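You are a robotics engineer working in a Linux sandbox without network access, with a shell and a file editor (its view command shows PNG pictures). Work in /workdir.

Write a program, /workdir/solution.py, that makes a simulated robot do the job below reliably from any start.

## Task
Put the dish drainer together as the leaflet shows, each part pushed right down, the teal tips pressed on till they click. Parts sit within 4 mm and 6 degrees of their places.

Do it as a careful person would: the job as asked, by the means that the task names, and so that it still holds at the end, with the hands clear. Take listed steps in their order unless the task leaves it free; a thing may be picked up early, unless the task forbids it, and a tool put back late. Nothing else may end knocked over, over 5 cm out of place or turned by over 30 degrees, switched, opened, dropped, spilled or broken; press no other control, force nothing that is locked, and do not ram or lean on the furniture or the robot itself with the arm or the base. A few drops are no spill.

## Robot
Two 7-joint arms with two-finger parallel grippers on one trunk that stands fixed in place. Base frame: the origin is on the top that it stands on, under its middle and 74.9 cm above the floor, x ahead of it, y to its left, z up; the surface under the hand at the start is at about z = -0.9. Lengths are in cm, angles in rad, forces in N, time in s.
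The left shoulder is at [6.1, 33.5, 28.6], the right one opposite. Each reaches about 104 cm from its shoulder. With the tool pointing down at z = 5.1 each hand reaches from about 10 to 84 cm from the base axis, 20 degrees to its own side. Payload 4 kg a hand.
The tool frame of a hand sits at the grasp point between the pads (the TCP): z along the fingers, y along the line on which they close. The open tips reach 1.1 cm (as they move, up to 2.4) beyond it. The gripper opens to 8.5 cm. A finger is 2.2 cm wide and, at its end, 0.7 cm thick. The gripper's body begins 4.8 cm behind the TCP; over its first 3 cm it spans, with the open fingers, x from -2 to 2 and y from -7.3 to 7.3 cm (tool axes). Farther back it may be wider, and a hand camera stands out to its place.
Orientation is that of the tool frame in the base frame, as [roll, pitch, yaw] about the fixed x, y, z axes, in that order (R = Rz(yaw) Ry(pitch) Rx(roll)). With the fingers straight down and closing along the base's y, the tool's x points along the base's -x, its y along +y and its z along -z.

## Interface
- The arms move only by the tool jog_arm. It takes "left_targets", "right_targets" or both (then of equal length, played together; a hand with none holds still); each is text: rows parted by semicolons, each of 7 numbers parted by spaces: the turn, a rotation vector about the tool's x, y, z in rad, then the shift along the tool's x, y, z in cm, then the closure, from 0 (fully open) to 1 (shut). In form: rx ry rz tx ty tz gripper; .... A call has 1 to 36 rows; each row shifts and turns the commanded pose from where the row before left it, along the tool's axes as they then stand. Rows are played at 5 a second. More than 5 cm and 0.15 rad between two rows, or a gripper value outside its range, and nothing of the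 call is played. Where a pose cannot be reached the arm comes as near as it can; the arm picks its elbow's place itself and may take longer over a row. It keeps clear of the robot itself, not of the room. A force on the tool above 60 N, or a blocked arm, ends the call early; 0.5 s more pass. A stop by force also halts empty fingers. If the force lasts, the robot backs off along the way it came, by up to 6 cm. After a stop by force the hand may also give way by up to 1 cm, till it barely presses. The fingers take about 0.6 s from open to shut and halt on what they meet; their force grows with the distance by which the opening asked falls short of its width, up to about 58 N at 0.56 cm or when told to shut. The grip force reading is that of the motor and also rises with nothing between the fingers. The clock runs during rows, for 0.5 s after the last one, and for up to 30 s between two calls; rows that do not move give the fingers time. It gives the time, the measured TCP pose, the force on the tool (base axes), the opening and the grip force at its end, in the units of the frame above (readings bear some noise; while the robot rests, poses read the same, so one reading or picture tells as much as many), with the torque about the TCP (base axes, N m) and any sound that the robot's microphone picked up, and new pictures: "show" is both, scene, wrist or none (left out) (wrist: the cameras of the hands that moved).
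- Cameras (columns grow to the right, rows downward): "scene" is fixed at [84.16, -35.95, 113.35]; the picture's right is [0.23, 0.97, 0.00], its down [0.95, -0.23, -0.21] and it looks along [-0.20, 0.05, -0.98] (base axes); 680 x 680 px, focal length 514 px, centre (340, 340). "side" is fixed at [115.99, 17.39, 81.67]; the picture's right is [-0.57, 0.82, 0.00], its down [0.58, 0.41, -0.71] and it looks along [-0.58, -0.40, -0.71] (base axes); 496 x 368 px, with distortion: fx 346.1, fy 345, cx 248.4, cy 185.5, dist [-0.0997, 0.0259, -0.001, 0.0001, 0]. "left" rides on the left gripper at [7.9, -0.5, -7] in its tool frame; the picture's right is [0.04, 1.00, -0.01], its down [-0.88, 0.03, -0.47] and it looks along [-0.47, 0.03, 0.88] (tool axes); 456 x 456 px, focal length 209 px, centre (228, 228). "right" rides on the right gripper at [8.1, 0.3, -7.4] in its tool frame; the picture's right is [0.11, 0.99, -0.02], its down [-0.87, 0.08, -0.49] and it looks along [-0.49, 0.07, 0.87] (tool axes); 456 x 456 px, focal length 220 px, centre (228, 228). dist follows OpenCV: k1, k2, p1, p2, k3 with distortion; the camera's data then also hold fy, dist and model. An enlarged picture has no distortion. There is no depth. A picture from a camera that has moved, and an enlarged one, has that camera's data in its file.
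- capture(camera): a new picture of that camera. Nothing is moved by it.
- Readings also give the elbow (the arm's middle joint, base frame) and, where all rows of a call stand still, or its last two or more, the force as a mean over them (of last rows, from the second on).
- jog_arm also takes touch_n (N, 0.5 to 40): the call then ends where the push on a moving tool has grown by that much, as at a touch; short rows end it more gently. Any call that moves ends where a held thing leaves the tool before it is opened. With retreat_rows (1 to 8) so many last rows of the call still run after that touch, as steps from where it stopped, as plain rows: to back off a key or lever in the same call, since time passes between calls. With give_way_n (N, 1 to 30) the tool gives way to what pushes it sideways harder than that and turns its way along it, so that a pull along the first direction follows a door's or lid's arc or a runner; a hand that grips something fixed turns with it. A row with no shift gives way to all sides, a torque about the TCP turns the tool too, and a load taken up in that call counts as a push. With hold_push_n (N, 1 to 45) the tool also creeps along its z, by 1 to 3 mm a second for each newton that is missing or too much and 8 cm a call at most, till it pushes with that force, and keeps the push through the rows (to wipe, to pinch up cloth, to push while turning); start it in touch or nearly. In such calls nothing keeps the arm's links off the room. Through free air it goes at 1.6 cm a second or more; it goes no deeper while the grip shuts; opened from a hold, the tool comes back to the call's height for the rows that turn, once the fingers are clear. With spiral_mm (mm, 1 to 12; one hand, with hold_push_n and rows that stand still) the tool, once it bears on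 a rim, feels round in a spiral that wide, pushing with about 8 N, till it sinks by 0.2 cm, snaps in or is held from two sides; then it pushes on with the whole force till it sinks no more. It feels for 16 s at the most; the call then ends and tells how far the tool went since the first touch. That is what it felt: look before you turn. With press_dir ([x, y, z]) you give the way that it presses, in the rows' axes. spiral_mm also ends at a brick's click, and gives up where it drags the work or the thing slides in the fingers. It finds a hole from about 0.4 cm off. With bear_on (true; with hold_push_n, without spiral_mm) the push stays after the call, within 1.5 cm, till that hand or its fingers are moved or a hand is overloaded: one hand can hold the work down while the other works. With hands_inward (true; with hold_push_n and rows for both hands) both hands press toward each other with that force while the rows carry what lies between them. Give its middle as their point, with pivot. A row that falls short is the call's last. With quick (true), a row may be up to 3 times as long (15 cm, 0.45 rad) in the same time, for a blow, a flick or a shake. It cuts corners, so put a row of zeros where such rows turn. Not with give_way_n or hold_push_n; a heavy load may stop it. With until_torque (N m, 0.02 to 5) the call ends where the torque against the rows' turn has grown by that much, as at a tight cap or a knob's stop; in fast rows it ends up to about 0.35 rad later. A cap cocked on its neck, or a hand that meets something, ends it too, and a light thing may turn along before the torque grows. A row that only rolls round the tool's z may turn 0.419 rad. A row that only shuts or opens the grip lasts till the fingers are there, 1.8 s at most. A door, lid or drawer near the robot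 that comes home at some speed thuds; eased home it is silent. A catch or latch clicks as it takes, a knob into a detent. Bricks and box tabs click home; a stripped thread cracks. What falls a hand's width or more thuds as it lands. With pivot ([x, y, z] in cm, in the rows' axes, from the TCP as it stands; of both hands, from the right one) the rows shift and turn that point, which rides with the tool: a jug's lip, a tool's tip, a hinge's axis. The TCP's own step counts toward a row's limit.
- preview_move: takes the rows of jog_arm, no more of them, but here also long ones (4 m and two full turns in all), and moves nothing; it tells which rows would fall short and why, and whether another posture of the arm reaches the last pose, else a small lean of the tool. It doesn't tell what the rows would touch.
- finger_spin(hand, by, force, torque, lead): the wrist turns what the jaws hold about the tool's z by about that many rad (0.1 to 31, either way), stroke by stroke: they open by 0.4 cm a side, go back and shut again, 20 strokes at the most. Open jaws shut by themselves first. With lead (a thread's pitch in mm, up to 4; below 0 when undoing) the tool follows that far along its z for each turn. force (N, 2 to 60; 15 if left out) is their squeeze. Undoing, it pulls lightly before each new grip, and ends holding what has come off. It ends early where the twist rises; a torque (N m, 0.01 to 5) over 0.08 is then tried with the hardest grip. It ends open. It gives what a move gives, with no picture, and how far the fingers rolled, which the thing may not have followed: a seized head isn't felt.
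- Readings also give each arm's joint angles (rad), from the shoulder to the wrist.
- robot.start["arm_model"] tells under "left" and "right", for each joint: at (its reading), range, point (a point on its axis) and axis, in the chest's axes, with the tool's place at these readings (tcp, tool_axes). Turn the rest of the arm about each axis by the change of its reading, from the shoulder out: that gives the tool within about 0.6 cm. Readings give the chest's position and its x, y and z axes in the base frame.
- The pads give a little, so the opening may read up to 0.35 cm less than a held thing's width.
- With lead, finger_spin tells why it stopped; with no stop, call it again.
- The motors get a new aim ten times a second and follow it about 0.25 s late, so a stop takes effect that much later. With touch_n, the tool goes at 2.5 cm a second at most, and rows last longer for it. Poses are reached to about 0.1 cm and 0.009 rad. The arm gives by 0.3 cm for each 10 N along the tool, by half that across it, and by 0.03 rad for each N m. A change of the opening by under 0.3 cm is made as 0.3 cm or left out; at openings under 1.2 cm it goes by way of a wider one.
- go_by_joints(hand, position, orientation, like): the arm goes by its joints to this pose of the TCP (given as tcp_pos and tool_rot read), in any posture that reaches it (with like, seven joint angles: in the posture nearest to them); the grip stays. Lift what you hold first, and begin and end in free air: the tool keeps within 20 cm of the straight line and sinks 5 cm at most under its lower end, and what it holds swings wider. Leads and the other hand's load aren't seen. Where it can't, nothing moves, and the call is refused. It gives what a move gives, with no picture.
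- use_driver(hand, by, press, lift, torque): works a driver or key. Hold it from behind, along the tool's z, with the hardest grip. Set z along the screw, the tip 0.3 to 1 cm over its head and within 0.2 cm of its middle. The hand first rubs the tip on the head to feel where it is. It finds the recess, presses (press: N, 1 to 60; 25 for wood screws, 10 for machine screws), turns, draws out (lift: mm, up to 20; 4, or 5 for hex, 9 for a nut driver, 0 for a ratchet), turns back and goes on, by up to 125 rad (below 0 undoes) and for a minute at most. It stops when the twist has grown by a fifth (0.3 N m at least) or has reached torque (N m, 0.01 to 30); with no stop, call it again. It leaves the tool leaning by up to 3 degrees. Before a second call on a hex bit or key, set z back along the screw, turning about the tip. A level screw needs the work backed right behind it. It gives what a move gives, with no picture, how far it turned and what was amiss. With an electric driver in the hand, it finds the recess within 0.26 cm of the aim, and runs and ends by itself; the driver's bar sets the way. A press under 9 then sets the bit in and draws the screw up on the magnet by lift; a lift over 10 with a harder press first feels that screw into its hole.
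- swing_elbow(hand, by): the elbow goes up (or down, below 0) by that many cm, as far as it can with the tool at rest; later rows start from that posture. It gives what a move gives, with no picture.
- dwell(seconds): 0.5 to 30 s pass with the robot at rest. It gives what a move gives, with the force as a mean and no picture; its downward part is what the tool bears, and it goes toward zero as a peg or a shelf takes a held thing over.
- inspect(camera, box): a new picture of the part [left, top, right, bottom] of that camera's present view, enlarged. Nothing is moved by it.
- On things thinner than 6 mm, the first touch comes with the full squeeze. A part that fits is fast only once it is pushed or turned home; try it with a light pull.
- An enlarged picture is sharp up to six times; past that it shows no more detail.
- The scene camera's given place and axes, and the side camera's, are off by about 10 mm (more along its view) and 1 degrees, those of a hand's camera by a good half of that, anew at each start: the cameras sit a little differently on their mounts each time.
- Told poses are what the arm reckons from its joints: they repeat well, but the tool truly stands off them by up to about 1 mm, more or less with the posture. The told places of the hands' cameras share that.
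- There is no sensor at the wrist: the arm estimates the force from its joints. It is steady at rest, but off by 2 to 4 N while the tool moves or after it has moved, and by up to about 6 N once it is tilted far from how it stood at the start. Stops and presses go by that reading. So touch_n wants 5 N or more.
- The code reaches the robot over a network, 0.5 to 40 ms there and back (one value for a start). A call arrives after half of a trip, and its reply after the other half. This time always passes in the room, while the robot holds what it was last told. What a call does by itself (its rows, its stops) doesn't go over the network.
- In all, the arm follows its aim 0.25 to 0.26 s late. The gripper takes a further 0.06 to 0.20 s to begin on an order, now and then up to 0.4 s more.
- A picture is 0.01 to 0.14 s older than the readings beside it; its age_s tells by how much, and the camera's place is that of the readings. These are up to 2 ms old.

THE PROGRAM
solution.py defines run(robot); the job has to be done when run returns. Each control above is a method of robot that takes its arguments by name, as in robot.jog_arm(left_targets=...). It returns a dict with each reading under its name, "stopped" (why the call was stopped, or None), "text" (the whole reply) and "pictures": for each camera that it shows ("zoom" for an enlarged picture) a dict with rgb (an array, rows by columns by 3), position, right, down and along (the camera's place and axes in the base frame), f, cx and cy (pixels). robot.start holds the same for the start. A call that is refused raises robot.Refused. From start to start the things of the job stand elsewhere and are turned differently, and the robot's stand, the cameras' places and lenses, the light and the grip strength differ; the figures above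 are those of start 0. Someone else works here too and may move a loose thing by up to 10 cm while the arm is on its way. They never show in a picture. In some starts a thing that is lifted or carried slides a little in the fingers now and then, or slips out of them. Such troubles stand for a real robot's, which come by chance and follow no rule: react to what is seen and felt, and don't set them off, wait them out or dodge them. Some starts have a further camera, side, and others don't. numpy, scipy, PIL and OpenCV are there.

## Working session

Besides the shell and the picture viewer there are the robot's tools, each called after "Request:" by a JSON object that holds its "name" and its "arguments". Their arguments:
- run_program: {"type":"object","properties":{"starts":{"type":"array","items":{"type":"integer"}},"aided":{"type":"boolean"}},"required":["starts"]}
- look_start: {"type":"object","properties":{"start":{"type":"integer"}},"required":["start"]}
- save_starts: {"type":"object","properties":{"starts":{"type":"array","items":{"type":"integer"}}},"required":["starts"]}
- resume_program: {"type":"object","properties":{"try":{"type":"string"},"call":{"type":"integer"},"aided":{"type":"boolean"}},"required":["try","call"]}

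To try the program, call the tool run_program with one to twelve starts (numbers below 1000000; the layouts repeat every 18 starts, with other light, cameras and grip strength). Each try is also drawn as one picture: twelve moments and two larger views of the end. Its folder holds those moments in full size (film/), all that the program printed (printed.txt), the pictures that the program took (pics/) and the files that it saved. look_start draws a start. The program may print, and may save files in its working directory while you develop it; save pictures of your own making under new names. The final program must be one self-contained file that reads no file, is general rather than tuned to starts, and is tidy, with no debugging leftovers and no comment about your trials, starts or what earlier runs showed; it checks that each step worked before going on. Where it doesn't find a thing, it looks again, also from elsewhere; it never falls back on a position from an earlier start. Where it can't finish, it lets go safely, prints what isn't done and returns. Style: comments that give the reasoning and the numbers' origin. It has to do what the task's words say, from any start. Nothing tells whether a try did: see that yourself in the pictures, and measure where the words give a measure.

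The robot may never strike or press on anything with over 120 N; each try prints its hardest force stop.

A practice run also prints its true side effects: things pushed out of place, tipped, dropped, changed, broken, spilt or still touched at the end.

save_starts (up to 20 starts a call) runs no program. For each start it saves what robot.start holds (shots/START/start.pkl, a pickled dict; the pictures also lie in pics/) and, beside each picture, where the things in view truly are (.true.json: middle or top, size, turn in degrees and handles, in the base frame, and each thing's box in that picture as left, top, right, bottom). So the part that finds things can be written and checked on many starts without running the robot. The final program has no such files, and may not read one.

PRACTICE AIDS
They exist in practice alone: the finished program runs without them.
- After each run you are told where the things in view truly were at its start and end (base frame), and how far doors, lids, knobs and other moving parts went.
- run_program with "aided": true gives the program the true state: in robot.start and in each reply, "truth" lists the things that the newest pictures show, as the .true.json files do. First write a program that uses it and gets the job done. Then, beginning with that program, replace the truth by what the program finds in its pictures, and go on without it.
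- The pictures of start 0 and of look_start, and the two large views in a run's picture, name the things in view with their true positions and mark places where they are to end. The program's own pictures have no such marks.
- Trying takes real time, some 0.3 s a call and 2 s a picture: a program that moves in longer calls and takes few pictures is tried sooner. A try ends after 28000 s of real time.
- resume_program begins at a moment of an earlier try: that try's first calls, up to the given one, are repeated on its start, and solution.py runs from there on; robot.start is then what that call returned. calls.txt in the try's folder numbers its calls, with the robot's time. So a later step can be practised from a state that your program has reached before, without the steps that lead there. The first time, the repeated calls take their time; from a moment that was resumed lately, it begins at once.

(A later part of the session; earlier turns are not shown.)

```bash
cd /workdir; wc -l src/*; cat src/i_job.py
```

```text
    16 src/0_about.py
   209 src/a_geometry.py
   180 src/b_models.py
   139 src/c_views.py
   222 src/d_scene.py
   170 src/e_search.py
   385 src/f_robot.py
   363 src/g_survey.py
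   276 src/h_plan.py
   537 src/i_job.py
  2497 total


# --------------------------------------------------------------------------
# The job.
# --------------------------------------------------------------------------

# Push fits take up to 36 N, but the pads slip from 18 to 30 N on, so the hardest pushes go onto a part's top.
LIGHT_PUSH, FIRM = 12, 20   # N; enough to start a tip on its peg, and the least that other parts get
GRIPPED, TAMPED = 31, 44    # N; the most through the pads, and the most from above
CLICKED = 0.15              # a tip has clicked by the time it is this near home, unless the pads have slipped
HOVER = 0.7                 # the gap at which a held part is lined up with its place
ATTEMPTS = 12               # for each place; a fallen part may take three


class Job:
    """The assembly, from the first look to the last."""

    def __init__(self, robot):
        self.scene = Scene()
        self.rig = Rig(robot, self.scene)
        self.survey, self.planner = Survey(self.rig), Planner(self.rig)
        self.places = self.scene.places
        self.worker = None      # the arm that is at work while the other watches
        self.held = None        # the plan by which a part is being held
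        self.doubt = None       # a spot where things are not as they were believed to be
        self.hold = GRIPPED     # the push that the pads are trusted with

    # ---- The course of the job

    def assemble(self):
        """Fill the places in their order, until a last look finds every part at home."""
        self.survey.begin()
        self.steady_divider()
        for _ in range(3):
            for place in self.places:
                self.fill(place)
            self.look_over()
            if all(place.part for place in self.places):
                return

    def steady_divider(self):
        """Put the divider into its stand if it leans on the outside of it, where a jolt of the tray would topple it."""
        for part, tray in zip(self.scene.loose("divider"), self.scene.all("peg tray")):
            if tilt_of(part.frame) > 0.07 and not has_fallen(part.frame):      # the slot allows 0.06 rad
                stand = Place("divider", (*STAND, TRAY_FLOOR), 0, 1.85, tray=tray)
                with contextlib.suppress(Trouble):
                    self.fill(stand, attempts=3)
                    stand.part.place = None

    def fill(self, place, attempts=ATTEMPTS):
        """Keep at a place, through mishaps, until its part is at home."""
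        for _ in range(attempts):
            if place.part:
                return
            try:
                self.attempt(place.on if place.on and not place.on.part else place)
            except Trouble as trouble:
                print(f"Trying anew, as {trouble}.")
                D("TROUBLE", trouble)
                if isinstance(trouble, OutOfReach):
                    self.worker = None      # so that both arms set out from their home postures
        if not place.part:
            raise Trouble(f"a {place.kind} could not be fitted")

    def attempt(self, place):
        """Do the next thing that brings a part nearer to its place."""
        scene, retry = self.scene, self.held
        self.recover()
        loose = scene.loose(place.kind)
        started = [part for part in loose if place.holds(scene, part.frame, askew=0.7)]
        if started and not self.held and self.wants_tamping(started[0], place):
            place.tamped = True
            # A tip that has not clicked stands 2.5 to 4 mm high.
            return self.check(started[0], place, 0.35 if self.tamp(started[0], place) else 0.17)
        if not self.held:
            # What has fallen onto the base goes first, before the others fence it in.
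            strays = [part for part in loose if scene.floor(scene.centre(part)[None])[0] > scene.table + 1]
            self.take(self.choose(place, started or strays or loose), place)
        if self.held.detour or self.held.part.kind != place.kind:
            return self.put_aside() if self.held is retry else self.set_down(self.held.goal @ self.held.put)
        part, place.tried, place.tamped = self.held.part, True, False
        try:
            home = self.insert(place)
        except Trouble:
            if self.held is retry and self.holding():   # it failed twice in this grasp
                self.planner.shunned.append(retry.goal @ retry.put)
                self.put_aside()
                if place.on:    # the fault may lie with the part that it goes onto
                    place.on.reopen()
            raise
        self.let_go()
        # Parts that are right down measure within 1 mm of it, and the small tips within 2; others get tamped.
        return self.check(part, place, -1 if not home else 0.2 if part.kind == "tip" else 0.11)

    def wants_tamping(self, part, place):
        """Whether a part that stands high in its place is to be pressed down, rather than taken off again.

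        A fit grips from its very mouth, and pulling at the part would lift what it stands in.
        Only the holder is broad enough to be resting loosely on a rim instead.
        """
        on_rim = part.kind == "holder" and place.height(self.scene, part.frame) > place.depth * self.scene.scale - 0.2
        return place.holds(self.scene, part.frame) and not (on_rim and place.tamped)

    def holding(self):
        """Whether the fingers still have something between them; the thinnest wall is 0.28 cm."""
        return self.held is not None and self.held.arm.opening > 0.15

    def recover(self):
        """Lift the hands clear after a mishap, and find out anew where things are."""
        if self.held:
            self.held.arm.grip(0)   # a stop halts the fingers, even if nothing is left between them
        if self.held and not self.holding():
            D("  DROPPED at", self.held.arm.tool[:3, 3])
            self.doubt = (self.rig.frame_of(self.held.part) @ self.scene.middle(self.held.part.kind))[:3, 3]
            self.scene.things.remove(self.held.part)
            self.held = None
        for arm in self.rig.arms.values():
            try:
                self.lift(arm)
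            except OutOfReach:
                self.survey.park(arm)
        if self.doubt is not None:
            spot, self.doubt, self.worker = self.doubt, None, None
            self.survey.recount(spot)
            D("  missing", {kind: self.survey.missing(kind) for kind in KIT if self.survey.missing(kind)})

    def look_over(self):
        """Look at the whole drainer from several sides, and reopen any place whose part is not at home."""
        scene, self.worker = self.scene, None
        arm = self.rig.nearest(scene.base.frame[:3, 3])[0]
        points = self.points(scene.base, *(place.part for place in self.places))
        views = self.survey.views_from(arm, SEARCH_STATIONS, points, 0.06)
        self.survey.follow_base(views)
        for place in self.places[::-1]:
            part = place.part
            # A tip hides its peg's top, and so tells for both.
            covered = part.kind == "peg" and any(other.on is place and other.part for other in self.places)
            if not covered and self.seating(part, place, views) > 0.35:
                print(f"A {part.kind} is not at home.")
                D("  FINAL", part.kind)
                place.reopen()
                self.doubt = part.frame[:3, 3]

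    def finish(self):
        """Put down what is held, take the hands away, and tell what is left to do."""
        steps = [self.put_aside] * self.holding()
        for arm in self.rig.arms.values():
            steps += [functools.partial(self.lift, arm)] * bool(self.scene.things)
            steps += [functools.partial(self.survey.park, arm)]
        for step in steps:
            try:
                step()
            except Trouble as trouble:
                print(f"While clearing up, {trouble}.")
        left = collections.Counter(place.kind for place in self.places if not place.part)
        print("Not fitted: " + ", ".join(f"{count} x {kind}" for kind, count in left.items()) if left
              else "The dish drainer is put together.")

    # ---- Getting about

    def points(self, *things):
        return np.concatenate([self.scene.shape(thing, self.rig.frame_of(thing)).corners() for thing in things])

    def load(self, arm):
        return self.held.part if self.held and self.held.arm is arm else None

    def lift(self, arm):
        """Go straight up till hand and load are clear, slowly at first to leave a socket."""
        rise = (self.planner.lifted(arm.aim, self.load(arm)) - arm.aim)[2, 3]
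        if rise > 0.5:
            arm.move(raised(arm.aim, min(rise, 2.5)), pace=0.8)
        if rise > 2.5:
            arm.move(arm.within_reach(raised(arm.aim, rise - 2.5)), pace=2.5)

    def carry(self, arm, tool):
        """Take the load, just clear of everything, to above a tool pose."""
        self.lift(arm)
        height = arm.aim[2, 3]      # it turns with the hand upright, which keeps the joints off their ends
        path = arm.path([upright(arm.aim, height), upright(tool, height), raised(tool, height - tool[2, 3])], pace=3)
        arm.move(*(arm.within_reach(self.planner.lifted(step, self.load(arm))) for step in path), pace=3.5, rest=1)

    def engage(self, plan, place):
        """Make a plan's arm the worker, and send the other to where it is out of the way and can watch."""
        watcher = self.rig.other(plan.arm)
        if plan.arm is not self.worker:
            self.survey.park(watcher)
            self.survey.park(plan.arm)
            self.worker = plan.arm
        if plan.detour:
            self.survey.park(watcher)
        else:
            self.post_watcher(plan, place, self.planner.lifted(self.rig.frame_of(plan.part) @ plan.pick))

    def post_watcher(self, plan, place, *by_way_of):
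        """Have the other arm look at a place, clear of the worker's way there."""
        watcher = self.rig.other(plan.arm)
        home, up = place.frame(self.scene), pose((place.depth * self.scene.scale + HOVER) * UP)
        tool = self.home_tool(place) if self.held else home @ plan.put
        lookout = self.planner.lookout(watcher, plan.part, up @ home, [*by_way_of, up @ tool])
        if length((lookout - watcher.aim)[:3, 3]) > 1:
            D("  lookout", len(by_way_of), lookout[:3, 3])
            watcher.travel(lookout, OVER_LEAFLET, opening=WIDE)

    def reach_for(self, arm, tool):
        """Bring the wide open hand to above a pose; from afar, over the leaflet."""
        arm.asked_opening = WIDE
        if arm.aim[2, 3] > OVER_LEAFLET - 3:
            arm.travel(arm.within_reach(self.planner.lifted(tool)), OVER_LEAFLET)
        else:
            self.carry(arm, tool)

    # ---- Taking a part

    def plans(self, goal, parts):
        """Ways to get on with one of the parts, ever less welcome; None for each that is not possible."""
        scene, direct = self.scene, self.planner.plan(parts, goal)
        if direct and direct.cost < AWKWARD:
            yield direct
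        self.worker, spot = None, functools.cache(self.survey.free_spot)
        for rank, part in itertools.product((0, 1), parts):
            D("  RELAY", rank)
            relay = self.planner.relay(part, goal, spot(self.rig.nearest(scene.centre(part))[rank]))
            if relay:   # it is of no use if taking the part is the awkward bit
                yield direct if direct and direct.cost < relay.cost + 3 else relay
        yield direct
        in_the_way = [other for part in parts for other in scene.loose() if other not in parts
                      and scene.shape(part).distance(scene.balls([other], 1)[:, :3]).min() < 2.5]
        for part in parts + in_the_way:
            D("  REMOVAL", part.kind)
            for remove in [self.planner.removal] + [self.planner.rough_removal] * (part.kind == "tip"):
                yield remove(part, spot(self.rig.nearest(scene.centre(part))[0]))

    def choose(self, place, parts):
        """Plan to take one of the parts to its place or, failing that, something to a free spot first."""
        for part in parts:      # one that was measured a millimetre too low would leave the fingers no room
            part.frame = raised(part.frame, np.clip(-self.scene.above_floor(part), 0, 0.3 * has_fallen(part.frame)))
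        plan = next(filter(None, self.plans(place.frame(self.scene), parts)), None)
        if not plan:
            self.doubt = (parts[0] if parts else self.scene.base).frame[:3, 3]
            raise Trouble(f"no {place.kind} was found that can be taken")
        D("=== PLAN", (self.places + [place]).index(place), plan.part.kind, plan.arm.side, "cost %.1f" % plan.cost, "at", plan.part.frame[:3, 3], "lean %.2f %.2f" % tuple(np.arccos(np.clip([-(plan.part.frame @ plan.pick)[2, 2], -(plan.goal @ plan.put)[2, 2]], -1, 1))), "open %.1f" % plan.opening, plan.grasp.contact)
        return plan._replace(detour=not place.holds(self.scene, plan.goal))

    def take(self, plan, place):
        """Look at a part from above and again from close by, since it may be moved meanwhile, and grip it."""
        scene, arm, part = self.scene, plan.arm, plan.part
        self.engage(plan, place)
        self.doubt = scene.centre(part)
        self.planner.shunned.append(part.frame @ plan.pick)     # until it has worked
        self.reach_for(arm, before(part.frame @ plan.pick))
        views = self.rig.look(arm.side, self.points(part), 2)
        self.verify(part, views, views)
        if not self.survey.fresh:
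            self.verify_neighbours(part, arm)
        near = before(part.frame @ plan.pick)
        arm.move(arm.within_reach(self.planner.lifted(near)), opening=plan.opening, rest=2)
        if arm.lower(near) < 0.4:
            latest = self.rig.look(arm.side, self.points(part), 2)
            self.verify(part, latest + views, latest)
        tool, self.survey.fresh = part.frame @ plan.pick, False
        if (length((arm.tool - near)[:3, 3]) > 0.5 or arm.lower(before(tool, 0)) > 0.4
                or arm.lower(tool, -tool[:3, 2]) > 0.3):
            raise Trouble(f"the hand met something on its way down to the {part.kind}")
        if has_fallen(part.frame):      # every tenth of a millimetre counts here, so feel for the floor
            arm.lower(raised(tool, -0.35), pace=0.15)
        else:
            arm.settle(tool)
        arm.grip(0)
        D("gripped", arm.opening, "of %.2f" % plan.grasp.width, arm.reading("force"), (inverse(tool) @ arm.tool)[:3, 3])
        if abs(arm.opening - plan.grasp.width) > plan.grasp.slack:
            arm.grip(plan.opening)
            arm.move(before(tool, 0), pace=1)
            raise Trouble(f"the fingers missed the {part.kind}")
        # The fingers draw the part onto their middle; along the pads it stays where it was.
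< truncated lines 287-292 >
...se; one view tells little along its line of sight, so it may only move a little."""
        last = part.frame
        self.scene.fit({part: settling(part, 0.03, 0.003, 0.002, 0.01)}, views, [0.4] + FROM_NEAR)
        share, count = self.scene.match(part, latest)
        D("pre-grasp", round(share, 2), count, (part.frame - last)[:3, 3], turn_of(part.frame @ inverse(last)))
        # A glint can take half of the edges from one view, so it only overrules a search if it shows next to none.
        gone = count >= 15 and share < (0.3 if self.survey.fresh else FOUND)
        if gone and self.survey.fresh:
            self.scene.things.remove(part)
        if gone or length(((part.frame - last) @ self.scene.middle(part.kind))[:3, 3]) > 0.7:
            raise Trouble(f"the {part.kind} is no longer where it was")

    def verify_neighbours(self, part, arm):
        """See that the parts among which the hand is to go down still stand where the plan took them to be."""
        scene = self.scene
        around = [other for other in scene.loose()
                  if other is not part and length((other.frame - part.frame)[:2, 3]) < 14]
        views = self.rig.look(arm.side, self.points(*around), 2) if around else []
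        for other in around:
            last = other.frame
            share, count = scene.fit({other: settling(other, 0.03)}, views, [0.4] + FROM_NEAR[:2])[other]
            other.frame = last
            if count >= 40 and share < 0.4:
                raise Trouble(f"a {other.kind} near the {part.kind} has been moved")

    # ---- Fitting a held part

    def insert(self, place):
        """Put the held part into its place and push. Returns whether that seemed to take it home."""
        scene, plan = self.scene, self.held
        arm, height, is_tip = plan.arm, place.depth * scene.scale + HOVER, place.kind == "tip"
        if arm is not self.worker:
            self.engage(plan, place)
        for _ in range(3):      # the base may be moved while the arm is on its way
            home = place.frame(scene)
            self.carry(arm, home @ plan.put)
            self.post_watcher(plan, place)
            self.watch_base()
            if length((place.frame(scene) - home)[:3, 3]) < 1:
                break
        self.sight(place)
        for aside in [(0, 0), (0, 0), (0.15, 0), (-0.15, 0), (0, 0.12), (0, -0.12)]:
            for _ in range(3):
                arm.move(raised(self.home_tool(place), height), pace=1.5, rest=1)
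                self.sight(place)
                if length((self.home_tool(place) - arm.tool)[:2, 3]) < 0.25:
                    break
            home = pose((*aside, 0)) @ self.home_tool(place)
            arm.move(raised(home, height))
            clicks = self.rig.clicks
            short = self.press(arm, home, place, gripped=True)
            fast = not is_tip or self.rig.clicks > clicks
            # A tip that has slipped in the pads and sprung back up is off its peg's middle, and would topple.
            sprung = not fast and short < min(CLICKED, (arm.tool - home)[2, 3] - 0.3)
            # A tip rests on its peg until it clicks; the other parts have to be well past their mouths.
            if short < height - HOVER + (0.2 if is_tip else -0.5) and not sprung:
                return fast
            D("  RETRY")
            arm.move(raised(home, height), pace=0.5)
        raise Trouble(f"the {place.kind} does not go in")

    def both_views(self, points, finest=None):
        """Pictures from both hands. The worker's comes first, so that fits go by its reckoning."""
        return [view for arm in (self.worker, self.rig.other(self.worker))
                for view in self.rig.look(arm.side, points, 3, finest)]

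    def watch_base(self):
        """Follow the base with both cameras; if it is not at its place, over their whole fields."""
        if not (self.survey.follow_base(self.both_views(self.points(self.scene.base)))
                or self.survey.follow_base(self.both_views(None, finest=0.13))):
            self.doubt = self.scene.base.frame[:3, 3]
            raise Trouble("the base is no longer where it was")

    def home_tool(self, place):
        """The tool pose that has the held part at home."""
        part = self.held.part
        return place.frame(self.scene, self.rig.frame_of(part)) @ inverse(part.frame)

    def sight(self, place):
        """Measure the part in the hand and its place in the same two pictures, so that most errors cancel."""
        scene, part, host = self.scene, self.held.part, place.host(self.scene)
        points = np.r_[self.points(part), [raised(place.frame(scene), place.depth - 2)[:3, 3]]]
        views = self.both_views(points)
        contact, believed = pose(self.held.grasp.contact), part.frame

        def play(slide, swivel):    # between flat pads a part can only slide and swivel
            return np.array([slide, 0.03, slide, 0.02, swivel, 0.01]), inverse(part.frame) @ contact

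        def fit_all(reaches, hunt=()):
            free = {host: leeway(0.2, 0.05, 0.02, 0.02), scene.base: leeway(0.3, 0.05, 1e-4, 0.01),
                    part: play(0.2, 0.06)}
            return scene.fit(free, views, reaches, sway=0.1, hunt=hunt)

        result = fit_all([0.4] + FROM_NEAR, [part])
        # It may have slid by more than a fit can follow. So it is tried all over the pads, and
        # another pose wins if it shows clearly more edges.
        fits = [(evidence(*result[part]) + 3 + 0.05 * result[part][1], part.frame)]
        for x, z, swivel in itertools.product((-1, 0, 1), (-1.6, -0.8, 0, 0.8), (-0.17, 0.17)):
            part.frame = about(contact, pose((x, 0, z), (0, swivel, 0))) @ believed
            fits.append((evidence(*scene.fit({part: play(0.35, 0.12)}, views, [0.2], hunt=[part])[part]), part.frame))
        part.frame = max(fits, key=lambda fit: fit[0])[1]
        if part.frame is not fits[0][1]:
            D("  SLID", result[part], fits[0][0], max(fit[0] for fit in fits))
            result = fit_all(FROM_NEAR)
        D("  sight", len(views), self.worker.opening, *["%s %.2f/%d" % (t.kind, *result[t]) for t in result], (inverse(contact) @ part.frame @ inverse(believed) @ contact)[:3, 3].round(2), turn_of(part.frame @ inverse(believed)))
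        if result[host][0] < FOUND * showing(host):
            self.doubt = host.frame[:3, 3]
            raise Trouble(f"the {host.kind} is not seen where it was")
        if result[part][0] < FOUND:
            part.frame = believed
            raise Trouble(f"the {part.kind} is not seen in the hand")

    def press(self, arm, home, place, gripped):
        """Come down onto the work and push ever harder, till it is home or the pads slip.

        Returns how far the tool stays above the home pose.
        """
        clicks, is_tip, has_divider = self.rig.clicks, place.kind == "tip", gripped and place.kind == "divider"
        # The divider needs its whole push before it is in far enough to be let go; its flat faces hold well.
        most = self.hold if gripped and not has_divider else TAMPED
        # A tip is so short that it cocks easily. It is spared the jolt of a stop by touch, and gets finer steps.
        start, step = (min((arm.aim - home)[2, 3], place.depth), 2.5) if is_tip else (-1.5, 7)
        short = arm.lower(raised(home, start), pace=0.3) + start
        slipped = CLICKED if is_tip and gripped else min(short, 0) - 0.5
        D("  touch %.2f" % short, (arm.tool - home)[:3, 3], arm.reading("force"))
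        for _ in range(40):
            # While the work yields, the force asked must not run ahead of the one that is felt.
            arm.bear(min(np.clip(arm.reading("force")[2] + 1, 0, arm.push) + step, most))
            last, short = short, (arm.tool - home)[2, 3]
            D("  push %.0f" % arm.push, (arm.tool - home)[:3, 3], arm.reading("force"), arm.opening, turn_of(arm.tool @ inverse(home)))
            if is_tip:
                over = self.rig.clicks > clicks or arm.push > LIGHT_PUSH and short > place.depth + 0.2
                if gripped and short < slipped and not over:
                    self.hold = max(min(arm.reading("force")[2], arm.push) - 5, LIGHT_PUSH)
            else:
                over = gripped and arm.push > FIRM and short < 0.12
            stalled = arm.push == most and short > last - 0.1
            if stalled and has_divider and short > 0.5:
                stalled = not arm.sway(place.frame(self.scene)[:3, 1])
            if over or stalled or not arm.push or short < slipped:
                break
        arm.ease(0 if is_tip else 5)    # with less, the force reading's error could draw a light fit up again
        D("  ease %.1f" % arm.push, (arm.tool - home)[:3, 3], arm.reading("force"))
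        if self.held and not self.holding():
            raise Trouble(f"the {place.kind} has left the fingers")
        return short

    def let_go(self):
        """Open the fingers a little and draw them back along themselves."""
        arm, part = self.held.arm, self.held.part
        part.frame, part.hand = self.rig.frame_of(part), None
        arm.grip(max(self.held.grasp.width, arm.opening) + LET_GO)
        self.held, self.doubt = None, part.frame[:3, 3]     # until it has been seen there
        arm.move(before(arm.aim, 0), before(arm.aim, 1.3), pace=1.1)
        arm.move(arm.within_reach(raised(self.planner.lifted(arm.aim), 2.5)), pace=3)
        arm.grip(WIDE)

    def tamp(self, part, place):
        """Press a part that is not fully home on its top with the finger tips. Returns as insert does."""
        scene = self.scene
        opening = 4.6 * scene.scale if part.kind == "holder" else 0     # one finger on each long wall
        top = pointing_down((0, 0, HEIGHT[part.kind] * scene.scale + finger_reach(opening) + 0.3), np.pi / 2)
        plan = self.planner.plan([part], place.frame(scene), ways=[Grasp(0, top, UP, opening)])
        D("=== TAMP", (self.places + [place]).index(place), part.kind, plan and plan.arm.side)
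        if not plan:
            raise Trouble(f"the top of the {part.kind} cannot be reached")
        self.engage(plan, place)
        self.reach_for(plan.arm, plan.goal @ plan.put)
        self.post_watcher(plan, place)
        self.check(part, place, -1)
        arm, clicks, home = plan.arm, self.rig.clicks, raised(place.frame(scene) @ plan.put, -0.3)
        if part.kind in ("divider", *ROUND_KINDS) and tilt_of(part.frame) * HEIGHT[part.kind] > 0.2:
            self.straighten(arm, part, place)
        if self.rig.clicks == clicks:
            self.poise(arm, home, opening)
            self.press(arm, home, place, gripped=False)
        arm.move(raised(self.planner.lifted(arm.aim), 2.5), pace=2)
        arm.grip(WIDE)
        return place.kind != "tip" or self.rig.clicks > clicks

    def poise(self, arm, tool, opening):
        """Bring the empty hand to above a pose. Closing fingers reach farther down, so they get room for that."""
        arm.move(raised(self.planner.lifted(arm.aim), 2), raised(self.planner.lifted(tool), 2))
        arm.move(opening=opening, rest=3)
        arm.move(self.planner.lifted(tool), pace=1, rest=1)

    def straighten(self, arm, part, place):
        """Pinch a part that stands askew from the side toward which it leans, and push it down so held."""
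        scene, goal = self.scene, place.frame(self.scene)
        (*_, level), _, width, _ = pinches(part.kind)[0][0]
        leaning = part.frame[:2, 2] if part.kind in ROUND_KINDS else goal[:2, 1]
        outward = arm.bearing(goal[:3, 3])
        home = pointing_down(goal[:3, 3] + (level * scene.scale + finger_reach(width) - DEPTHS[part.kind][0]) * UP,
                             outward + wrap(2 * (np.arctan2(*leaning[::-1]) - outward) + np.pi) / 2)
        D("=== STRAIGHTEN", tilt_of(part.frame))
        self.poise(arm, home, 4)
        if arm.lower(raised(home, place.height(scene, part.frame))) < 0.3:
            arm.grip(0)
            self.press(arm, home, place, gripped=True)
            arm.grip(4)
        arm.move(self.planner.lifted(home), pace=1.1)

    def seating(self, part, place, views):
        """How high a part stands in its place, 1 cm off its axis; infinitely, if it is not seen there."""
        scene = self.scene
        share = self.survey.fit_seated(part, place, views)[0]
        D("  CHECK %.2f" % share, 0, (inverse(place.frame(scene, part.frame)) @ part.frame @ scene.middle(part.kind) - scene.middle(part.kind))[:3, 3], "tilt %.3f" % tilt_of(part.frame), part.kind, "base", scene.base.frame[:3, 3])
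        # Half of the divider's edges are lost against the holder's dark inside.
        seen = share > FOUND * (0.5 if part.kind == "divider" else 1) and place.holds(scene, part.frame)
        return place.height(scene, part.frame) + tilt_of(part.frame) if seen else np.inf

    def check(self, part, place, allowed):
        """See that a part stands in its place, and count it as fitted if it is no higher than allowed."""
        scene = self.scene
        high = np.clip(place.height(scene, part.frame), 0, place.depth)
        self.watch_base()
        part.frame = raised(place.frame(scene, part.frame), high)
        high = self.seating(part, place, self.both_views(self.points(part)))
        if high == np.inf:
            self.doubt, host = part.frame[:3, 3], place.host(scene)
            if host.kind == "holder" and self.seating(host, place.on, self.both_views(self.points(host))) > 0.35:
                place.on.reopen()   # its own fit is light, and gives way first
            raise Trouble(f"the {part.kind} does not stand in its place")
        self.doubt = None
        if high < allowed:
            part.frame, part.place, place.part = place.frame(scene, part.frame), place, part

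    # ---- Putting a part down

    def set_down(self, tool):
        """Lower the held part onto the table, where the tool has about this pose, and let go."""
        arm = self.held.arm
        self.carry(arm, tool)
        short = arm.lower(raised(tool, 1))
        if short < 0.3:
            short = arm.lower(raised(tool, -1.5), pace=0.15) - 1.5
        D("  set down", short)
        arm.move(raised(arm.aim, 0.2), pace=0.2)    # takes the touch's push off
        self.let_go()

    def put_aside(self):
        """Put the held part on a free spot just as it is held, to take it afresh or to give up."""
        plan, self.worker = self.held, None
        self.lift(plan.arm)
        spot = self.survey.free_spot(plan.arm)
        turn = pointing_down(spot, plan.arm.bearing(spot)) @ plan.part.frame
        self.set_down(plan.arm.within_reach(self.planner.resting(plan.part, spot, turn) @ inverse(plan.part.frame)))


def run(robot):
    """Do the job; however it ends, leave the hands empty and clear, and tell what is not done."""
    job = Job(robot)
    try:
        job.assemble()
    except Trouble as trouble:
        print(f"Giving up, as {trouble}.")
    finally:
        job.finish()
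```

```bash
cd /workdir; cat src/h_plan.py
```

```text
# --------------------------------------------------------------------------
# Planning: how to hold the parts, and from where to watch.
# --------------------------------------------------------------------------

LET_GO = 0.4    # by how much the fingers open to let go; the hoops leave room for little more
APPROACH = 2.2  # how far the hand comes and goes along its fingers; farther off it moves straight down or up
PAD = 1.1       # half a finger's width
AWKWARD = 10.5  # the cost above which a plan is a last resort; parts that stand cost 0 to 8

# tool is in the part's frame; contact is the pinched point in the tool frame; the width may be off by slack.
Grasp = collections.namedtuple("Grasp", "cost tool contact width slack", defaults=[0.25])
# pick is the tool's pose in the part's frame, put its pose in the goal's frame; a detour's goal is a free spot.
Plan = collections.namedtuple("Plan", "cost part arm grasp opening pick put goal detour", defaults=[False])

# Points that roughly enclose the wrist, the camera and the fingers, in the tool frame.
FINGER_TIPS = np.array([*itertools.product((-PAD, PAD), (-2, 2), (2.4,))])
HAND_CLOUD = np.array([*itertools.product((-4, 4), (-4, 4), range(-35, -6, 7)),
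                       *itertools.product((9.5,), (-2, 2), (-7, -13)),
                       (0, -7.3, -4), (0, 7.3, -4), (0, -5, 1.1), (0, 5, 1.1), *FINGER_TIPS])


def has_fallen(frame):
    return tilt_of(frame) > 0.3


def before(tool, above=2.3):
    """The pose from which the hand comes to a grasp; by default that of its last look."""
    return raised(tool @ pose((0, 0, -APPROACH)), above)


def pinches(kind):
    """Where a part is pinched, and where else once it has fallen: point, yaw of the hand, width, cost."""
    top, across = HEIGHT[kind], np.pi / 2
    if "hoop" in kind:      # by the bar, or by a leg
        return ([((x, 0, top - WIRE), 0, 2 * WIRE, 0.4 * abs(x)) for x in (0, -0.8, 0.8, -1.6, 1.6)],
                [((x, 0, top - 2.5 - down), yaw, 2 * WIRE, 1 + 0.4 * down) for x in (-HOOP_SPAN, HOOP_SPAN)
                 for yaw in (0, across) for down in np.arange(0, top - 3, 1.2)])
    if kind == "holder":    # right across, or by an end wall
        return ([((0, y, 7.3), across, 5.6, 0.3 * abs(y)) for y in (0, -1.5, 1.5, -3, 3)]
                + [((0, y, 7.3), 0, 0.28, 3) for y in (-4.36, 4.36)],
                [((0, y, z), across, 5.6, 1) for y in (-3, 0, 3) for z in (1.3, 4.25)]
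                + [((x, y, 7.7), 0, 0.28, 3) for x in (-1, 0, 1) for y in (-4.36, 4.36)])
    if kind == "divider":   # by the faces of its tab, or by its edges or other faces
        return ([((0, 0, 9.7), 0, 0.4, 0)],
                [((0, 0, 9.8), across, 2.74, 0.5)] + [((0, 0, z), across, 4.9, 1) for z in (1.5, 4, 6.5)]
                + [((x, 0, z), 0, 0.4, 1) for x, z in ((0, 1), (-1.5, 4), (1.5, 4))])
    if kind == "peg":
        return [((0, 0, 7.4), 0, 1.2, 0)], [((0, 0, z), 0, 1.2, 0.3 * (7.4 - z)) for z in np.arange(7.4, 0, -1.3)]
    return [((0, 0, 0.9), 0, 1.7, 0)], [((0, 0, 0.7), 0, 1.7, 0)]


# How far the finger tips go past the pinched point; the deeper, the more a part can slide and still be held.
DEPTHS = {"low hoop": (1.7, 1.0, 0.5), "tall hoop": (1.7, 1.0, 0.5), "holder": (1.5, 0.4),
          "divider": (1.4, 0.5), "peg": (1.3, 0.6), "tip": (0.6, 0.3, 0.1)}
LYING_HEIGHT = {"low hoop": WIRE, "tall hoop": WIRE, "holder": 0.9, "divider": 0.2, "peg": 0.6, "tip": 0.85}


def grasps(kind, scale, fallen):
    """All ways to hold a part, from every side."""
    usual, other = pinches(kind)
    # Each pinch with: where on the pad (aside, deep), and a roll; a round bar can be taken aslant.
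    holds = [(*pinch, 0, depth, 0.4 * rank, roll) for pinch in usual for rank, depth in enumerate(DEPTHS[kind])
             for roll in (np.arange(-2 - 6 * fallen, 3 + 6 * fallen) * 0.15 if "hoop" in kind else [0])]
    if fallen:
        # The floor lets the finger tips only just past a lying part, and a leaning pad only with its corner.
        low = max(LYING_HEIGHT[kind] * scale - 0.2, 0)
        inset = low / np.sqrt(2)
        spots = [(0, 1.2, 0), (0, low, 0.5), (PAD - inset, inset, 1), (inset - PAD, inset, 1)]
        if kind in ROUND_KINDS:     # these roll into corners, where the fingers have to stay over the rims
            spots += [(aside, low / 3, 2 + abs(aside)) for aside in (0, -0.45, 0.45, -0.85, 0.85)]
        rolls = (0, np.pi / 2) if kind == "tip" else (0,)   # a tip is as long as wide, and can be taken by its ends
        holds += [(*pinch, *spot, roll) for pinch in other for spot in spots for roll in rolls]
    found = []
    for point, yaw, width, cost, aside, depth, risk, roll in holds:
        contact = np.array([aside, 0, finger_reach(width * scale) - depth])
        for lean in np.arange(-20, 20) * np.pi / 20:
            if abs(lean) < (0.1 if roll == np.pi / 2 else np.inf if fallen else 0.8):
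                tool = pointing_down(np.array(point) * scale, yaw, roll=roll) @ turned(y=lean) @ pose(-contact)
                found.append(Grasp(cost + risk, tool, contact, width * scale))
    return found


def slant(tools):
    """A cost for leaning the hand, and more for tipping the line on which it closes."""
    lean, roll = np.arccos(np.clip(-tools[..., 2, 2], -1, 1)), np.arcsin(np.clip(tools[..., 2, 1], -1, 1))
    return lean + 1.5 * lean ** 2 + abs(roll)


class Room:
    """What is in a hand's way round a part that is, or is to be, at some pose."""

    def __init__(self, scene, part, frame):
        self.scene, self.foot = scene, scene.shape(part, frame).corners()[:, 2].min()
        others = scene.besides(part)
        flats = [thing for thing in others if thing.kind in FLAT_KINDS]
        self.ground, self.low = Shape.joined([scene.shape(thing) for thing in flats]), scene.balls(flats, 0.8)
        # The hand comes from above, so it cannot get under a bar.
        bars = scene.balls([thing for thing in others if "hoop" in thing.kind], 0.8)
        curtains = np.concatenate([bars - [0, 0, drop, 0] for drop in (2, 4, 6)])
        self.parts = np.r_[scene.balls([thing for thing in others if thing not in flats], 0.8),
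                           curtains[curtains[:, 2] > scene.table + 3]]
        self.clutter = np.reshape(sum(scene.clutter.values(), []), (-1, 4))
        # Whether the part would catch on another on its way up.
        own = scene.shape(part, frame).skin(0.8)[:, None]
        self.covered = ((length((self.parts - own)[..., :2]) < (self.parts + own)[..., 3] - 0.3)
                        & ((self.parts - own)[..., 2] > 0.3)).any()
        count = 24 if part.kind in ROUND_KINDS else 2
        self.twins = np.array([frame @ turned(z=2 * np.pi * i / count) for i in range(count)])

    def tools(self, grasp):
        """The poses for a grasp in which the hand leans by 57 degrees at most, with the fingers over the table."""
        tools = self.twins @ grasp.tool
        lowest = tools[:, 2, 3] - abs(tools[:, 2, :3]) @ [PAD, grasp.width / 2 + 1, finger_reach(grasp.width)]
        return tools[(tools[:, 2, 2] < -0.54) & (lowest > self.scene.table)]

    def crowding(self, hand, tool, wanted):
        """A cost for how near the hand comes to other parts (wanted cm is ample) and to the ground."""
        def gap(balls):
            local = apply(inverse(tool), balls[:, :3])
            near = (abs(local[:, :2]) < np.minimum([4, 8] - local[:, 2:], 12)).all(1) & (local[:, 2] < 3.5)
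            return (hand.distance(local[near]) - balls[near, 3]).min(initial=9)

        corners = apply(tool, hand.corners())
        to_ground = min(self.ground.distance(corners[corners[:, 2] < self.scene.table + 4]).min(initial=9),
                        corners[:, 2].min() - self.scene.table)
        passed = np.r_[self.parts, self.parts + np.append(APPROACH * tool[:3, 2], 0)]   # as the approach meets them
        to_parts = gap(passed) if to_ground > 0.08 else 0
        if to_parts < 0.1 or (to_ground := min(to_ground, gap(self.low))) < 0.08:
            return np.inf
        return (6 * max(0, 1 - to_parts / wanted) ** 2 + 3 * max(0, 1 - to_ground / 0.3) ** 2
                + 3 * (gap(self.clutter) < 0))


class Planner:
    """Weighs the ways to move a part. Costs add up; 0 is an upright hand with room to spare."""

    def __init__(self, rig):
        self.rig, self.scene = rig, rig.scene
        self.shunned = []   # tool poses at which taking a part has failed

    def lifted(self, tool, load=None):
        """The tool pose at the height where the hand and a part in it just clear everything."""
        scene = self.scene
        points = apply(tool, np.r_[HAND_CLOUD, scene.shape(load).corners()] if load else HAND_CLOUD)
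        perched = [scene.shape(part).corners()[:, 2].max() + 0.6 for part in scene.loose()]
        skyline = np.maximum(max([scene.table + OVER_KIT * scene.scale, *perched]), scene.leaflet_top(points))
        return raised(tool, (skyline - points[:, 2]).max())

    def strain(self, arm, tool, foot):
        """A cost for how hard a pose, and the lift from it, are on the arm, and for risking the leaflet."""
        top = raised(tool, self.scene.table + OVER_KIT * self.scene.scale - foot)
        if (arm.stretch(top) > ARM_REACH + 1.5      # the lift may slant a little
                or not all(map(arm.reaches, (tool, before(tool), arm.within_reach(top))))):
            return np.inf
        cloud, tips = apply(tool, HAND_CLOUD), apply(tool, FINGER_TIPS)
        failures = sum(length(apply(other, FINGER_TIPS) - tips).max() < 0.8 for other in self.shunned)
        return (slant(tool) + 0.1 * arm.twist(tool) ** 2 + 0.012 * max(0, arm.stretch(top) - 66) ** 2 + 3 * failures
                + 1.5 * np.clip(self.scene.leaflet_top(cloud) - cloud[:, 2] - 2, 0, 7).max())

    def best_pose(self, arm, room, grasp, hands, wanted, budget, yaw=None):
        """The cheapest (cost, tool pose, opening) for a grasp in a room, among (opening, its cost, shape)."""
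        best = (budget, None, None)
        tools = [(self.strain(arm, tool, room.foot) + (0 if yaw is None else wrap(yaw_of(tool) - yaw) ** 2), tool)
                 for tool in room.tools(grasp)]
        for opening, cost, hand in hands:
            for strain, tool in sorted(tools, key=lambda entry: entry[0]):
                if cost + strain < best[0]:
                    best = min(best, (cost + strain + room.crowding(hand, tool, wanted), tool, opening),
                               key=lambda entry: entry[0])
        return best

    def plan(self, parts, goal, budget=16.0, ways=None):
        """The cheapest way to take one of the parts to a goal pose, or None."""
        scene, best = self.scene, None
        hand = functools.cache(scene.hand)
        closing = functools.cache(lambda side, *openings: Shape.joined([hand(side, opening) for opening in openings]))
        for part in parts:
            here, there = Room(scene, part, part.frame), Room(scene, part, goal)
            own = scene.shape(part, np.eye(4)).skin(0.5)
            options = [(grasp.cost + sum(slant(room.tools(grasp)).min(initial=np.inf) for room in (here, there)), grasp)
                       for grasp in ways or grasps(part.kind, scene.scale, has_fallen(part.frame))]
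            for (least, grasp), arm in itertools.product(sorted(options, key=lambda option: option[0]),
                                                         self.rig.arms.values()):
                if least >= budget:
                    break
                local = apply(inverse(grasp.tool), own[:, :3])
                openings = [(min(grasp.width + 2 * gap, WIDE), risk) for gap, risk in ((0.8, 0), (0.5, 0.5), (0.3, 2))]
                hands = [(opening, risk, closing(arm.side, opening, grasp.width)) for opening, risk in openings
                         if (hand(arm.side, opening).distance(local) - own[:, 3]).min() > 0.2]
                # Reaching across to the other arm's side crowds the arm that is to watch.
                across = arm is self.rig.nearest(part.frame[:3, 3])[1]
                cost = grasp.cost + 0.5 * across + 4 * here.covered
                first, pick, opening = self.best_pose(arm, here, grasp, hands, 1.0, budget - cost)
                if pick is None:
                    continue
                # The fingers hide a tip, unless the gap between them faces the watching camera.
                yaw = np.sign(arm.shoulder[1]) if part.kind == "tip" and not has_fallen(part.frame) else None
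                parting = [(grasp.width + LET_GO, 0, hand(arm.side, grasp.width + LET_GO))]
                second, put, _ = self.best_pose(arm, there, grasp, parting, 0.2, budget - cost - first, yaw)
                if put is not None:
                    budget, pick, put = cost + first + second, inverse(part.frame) @ pick, inverse(goal) @ put
                    best = Plan(budget, part, arm, grasp, opening, pick, put, goal)
        return best

    def relay(self, part, goal, spot):
        """A plan to put a part on a free spot, so that it can be taken from there to the goal."""
        quarters = {"holder": (0, 1), "tip": (0, 1)}.get(part.kind, (1,))    # the others do not stand by themselves
        stops = []
        for quarter, yaw in itertools.product(quarters, np.arange(8) * np.pi / 4):
            stop = self.resting(part, spot, turned(z=yaw) @ turned(x=quarter * np.pi / 2))
            now, part.frame = part.frame, stop
            onward = self.plan([part], goal, AWKWARD)
            part.frame = now
            stops += [(onward.cost, stop)] if onward else []
        best, budget = None, 24.0
        for onward, stop in sorted(stops, key=lambda entry: entry[0]):
            if plan := self.plan([part], stop, min(budget - onward, 16)):
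                best, budget = plan, plan.cost + onward - 0.5
        return best

    def removal(self, part, spot):
        """A plan to set a part down on a free spot as it is; it is freer there, and may topple into a better pose."""
        stops = (self.resting(part, spot, turned(z=yaw) @ part.frame) for yaw in np.arange(4) * np.pi / 2)
        return next(filter(None, (self.plan([part], stop) for stop in stops)), None)

    def rough_removal(self, tip, spot):
        """A removal that pinches a cornered tip from any side, like a ball: it is 1.7 to 2.2 cm across every way."""
        scene, lying, ways = self.scene, tip.frame, []
        middle, width = scene.middle("tip"), 2.0 * scene.scale
        for lean, aside, depth in itertools.product(np.arange(-3, 4) * 0.3, np.arange(-2, 3) * 0.42, (0.6, 0.3, 0)):
            contact = np.array([aside, 0, finger_reach(width) - depth])
            tool = middle @ pointing_down((0, 0, -0.1), 0, lean) @ pose(-contact)
            ways.append(Grasp(2 * abs(aside) + 4 * (0.6 - depth), tool, contact, width, 0.45))
        tip.frame = ball = pose(scene.centre(tip)) @ inverse(middle)
        plan = self.plan([tip], pose(spot + 0.4 * UP), ways=ways)
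        tip.frame = lying
        return plan and plan._replace(pick=inverse(lying) @ ball @ plan.pick)

    def resting(self, part, spot, turn):
        """The pose in which a part, turned so, has its middle over a spot and just touches it."""
        frame = pose(spot, turn[:3, :3]) @ inverse(self.scene.middle(part.kind))
        balls = self.scene.shape(part, frame).skin(0.4)
        return raised(frame, spot[2] - (balls[:, 2] - balls[:, 3]).min())

    def lookout(self, arm, part, frame, tools):
        """A pose from which this arm's camera best watches the other arm work.

        The other hand passes through the tool poses and at the last has the part at frame.
        Its own camera sees the part from one side only; the second view should add the rest.
        """
        scene, worker = self.scene, self.rig.other(arm)
        shape, target = scene.shape(part, frame), frame[:3, 3]
        cover = [scene.shape(t) for t in scene.things if t is not part] + [scene.hand(worker.side, 1.2).at(tools[-1])]
        swept = np.concatenate([worker.skeleton(joints) for joints in worker.postures(worker.path(tools))[::-3]])

        def information(eye):
            slope = Edges(shape, cover, eye, 0.15 if part.kind == "tip" else 0.3).slope(frame) / [1, 1, 1, 5, 5, 5]
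            return slope.T @ slope * min(1, 45 / length(eye - target)) ** 2

        known = information(apply(tools[-1], scene.brackets[worker.side][:3, 3])) + 0.2 * np.eye(6)
        options = [(0, arm.aim)] * self.rig.sees(arm.side, target)
        for azimuth, distance in itertools.product(np.sign(arm.shoulder[1]) * np.arange(0.5, 2.7, 0.21), (28, 38, 50)):
            eye = np.append(target[:2] + distance * np.array([np.cos(azimuth), np.sin(azimuth)]), 38)
            tool = arm.looking_at(target, eye, arm.bearing(eye) + np.clip(wrap(azimuth - arm.bearing(eye)), -1, 1))
            tool[2, 3] = OVER_LEAFLET
            if arm.reaches(tool) and length(tool[:2, 3] - arm.shoulder[:2]) > 25 and tool[0, 3] > 15:
                options.append((0.4, tool))
        options = [(cost + np.log(np.linalg.inv(known + information(apply(tool, scene.brackets[arm.side][:3, 3])))
                                  .diagonal()[:5].sum()), tool) for cost, tool in options]
        for _, tool in sorted(options, key=lambda option: option[0]):
            joints = arm.postures(arm.path([tool]))[-1]
            if tool[2, 3] > OVER_LEAFLET - 3 and length(arm.skeleton(joints)[:, None] - swept).min() > 17:
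                return tool
        return Survey.home(arm)
```

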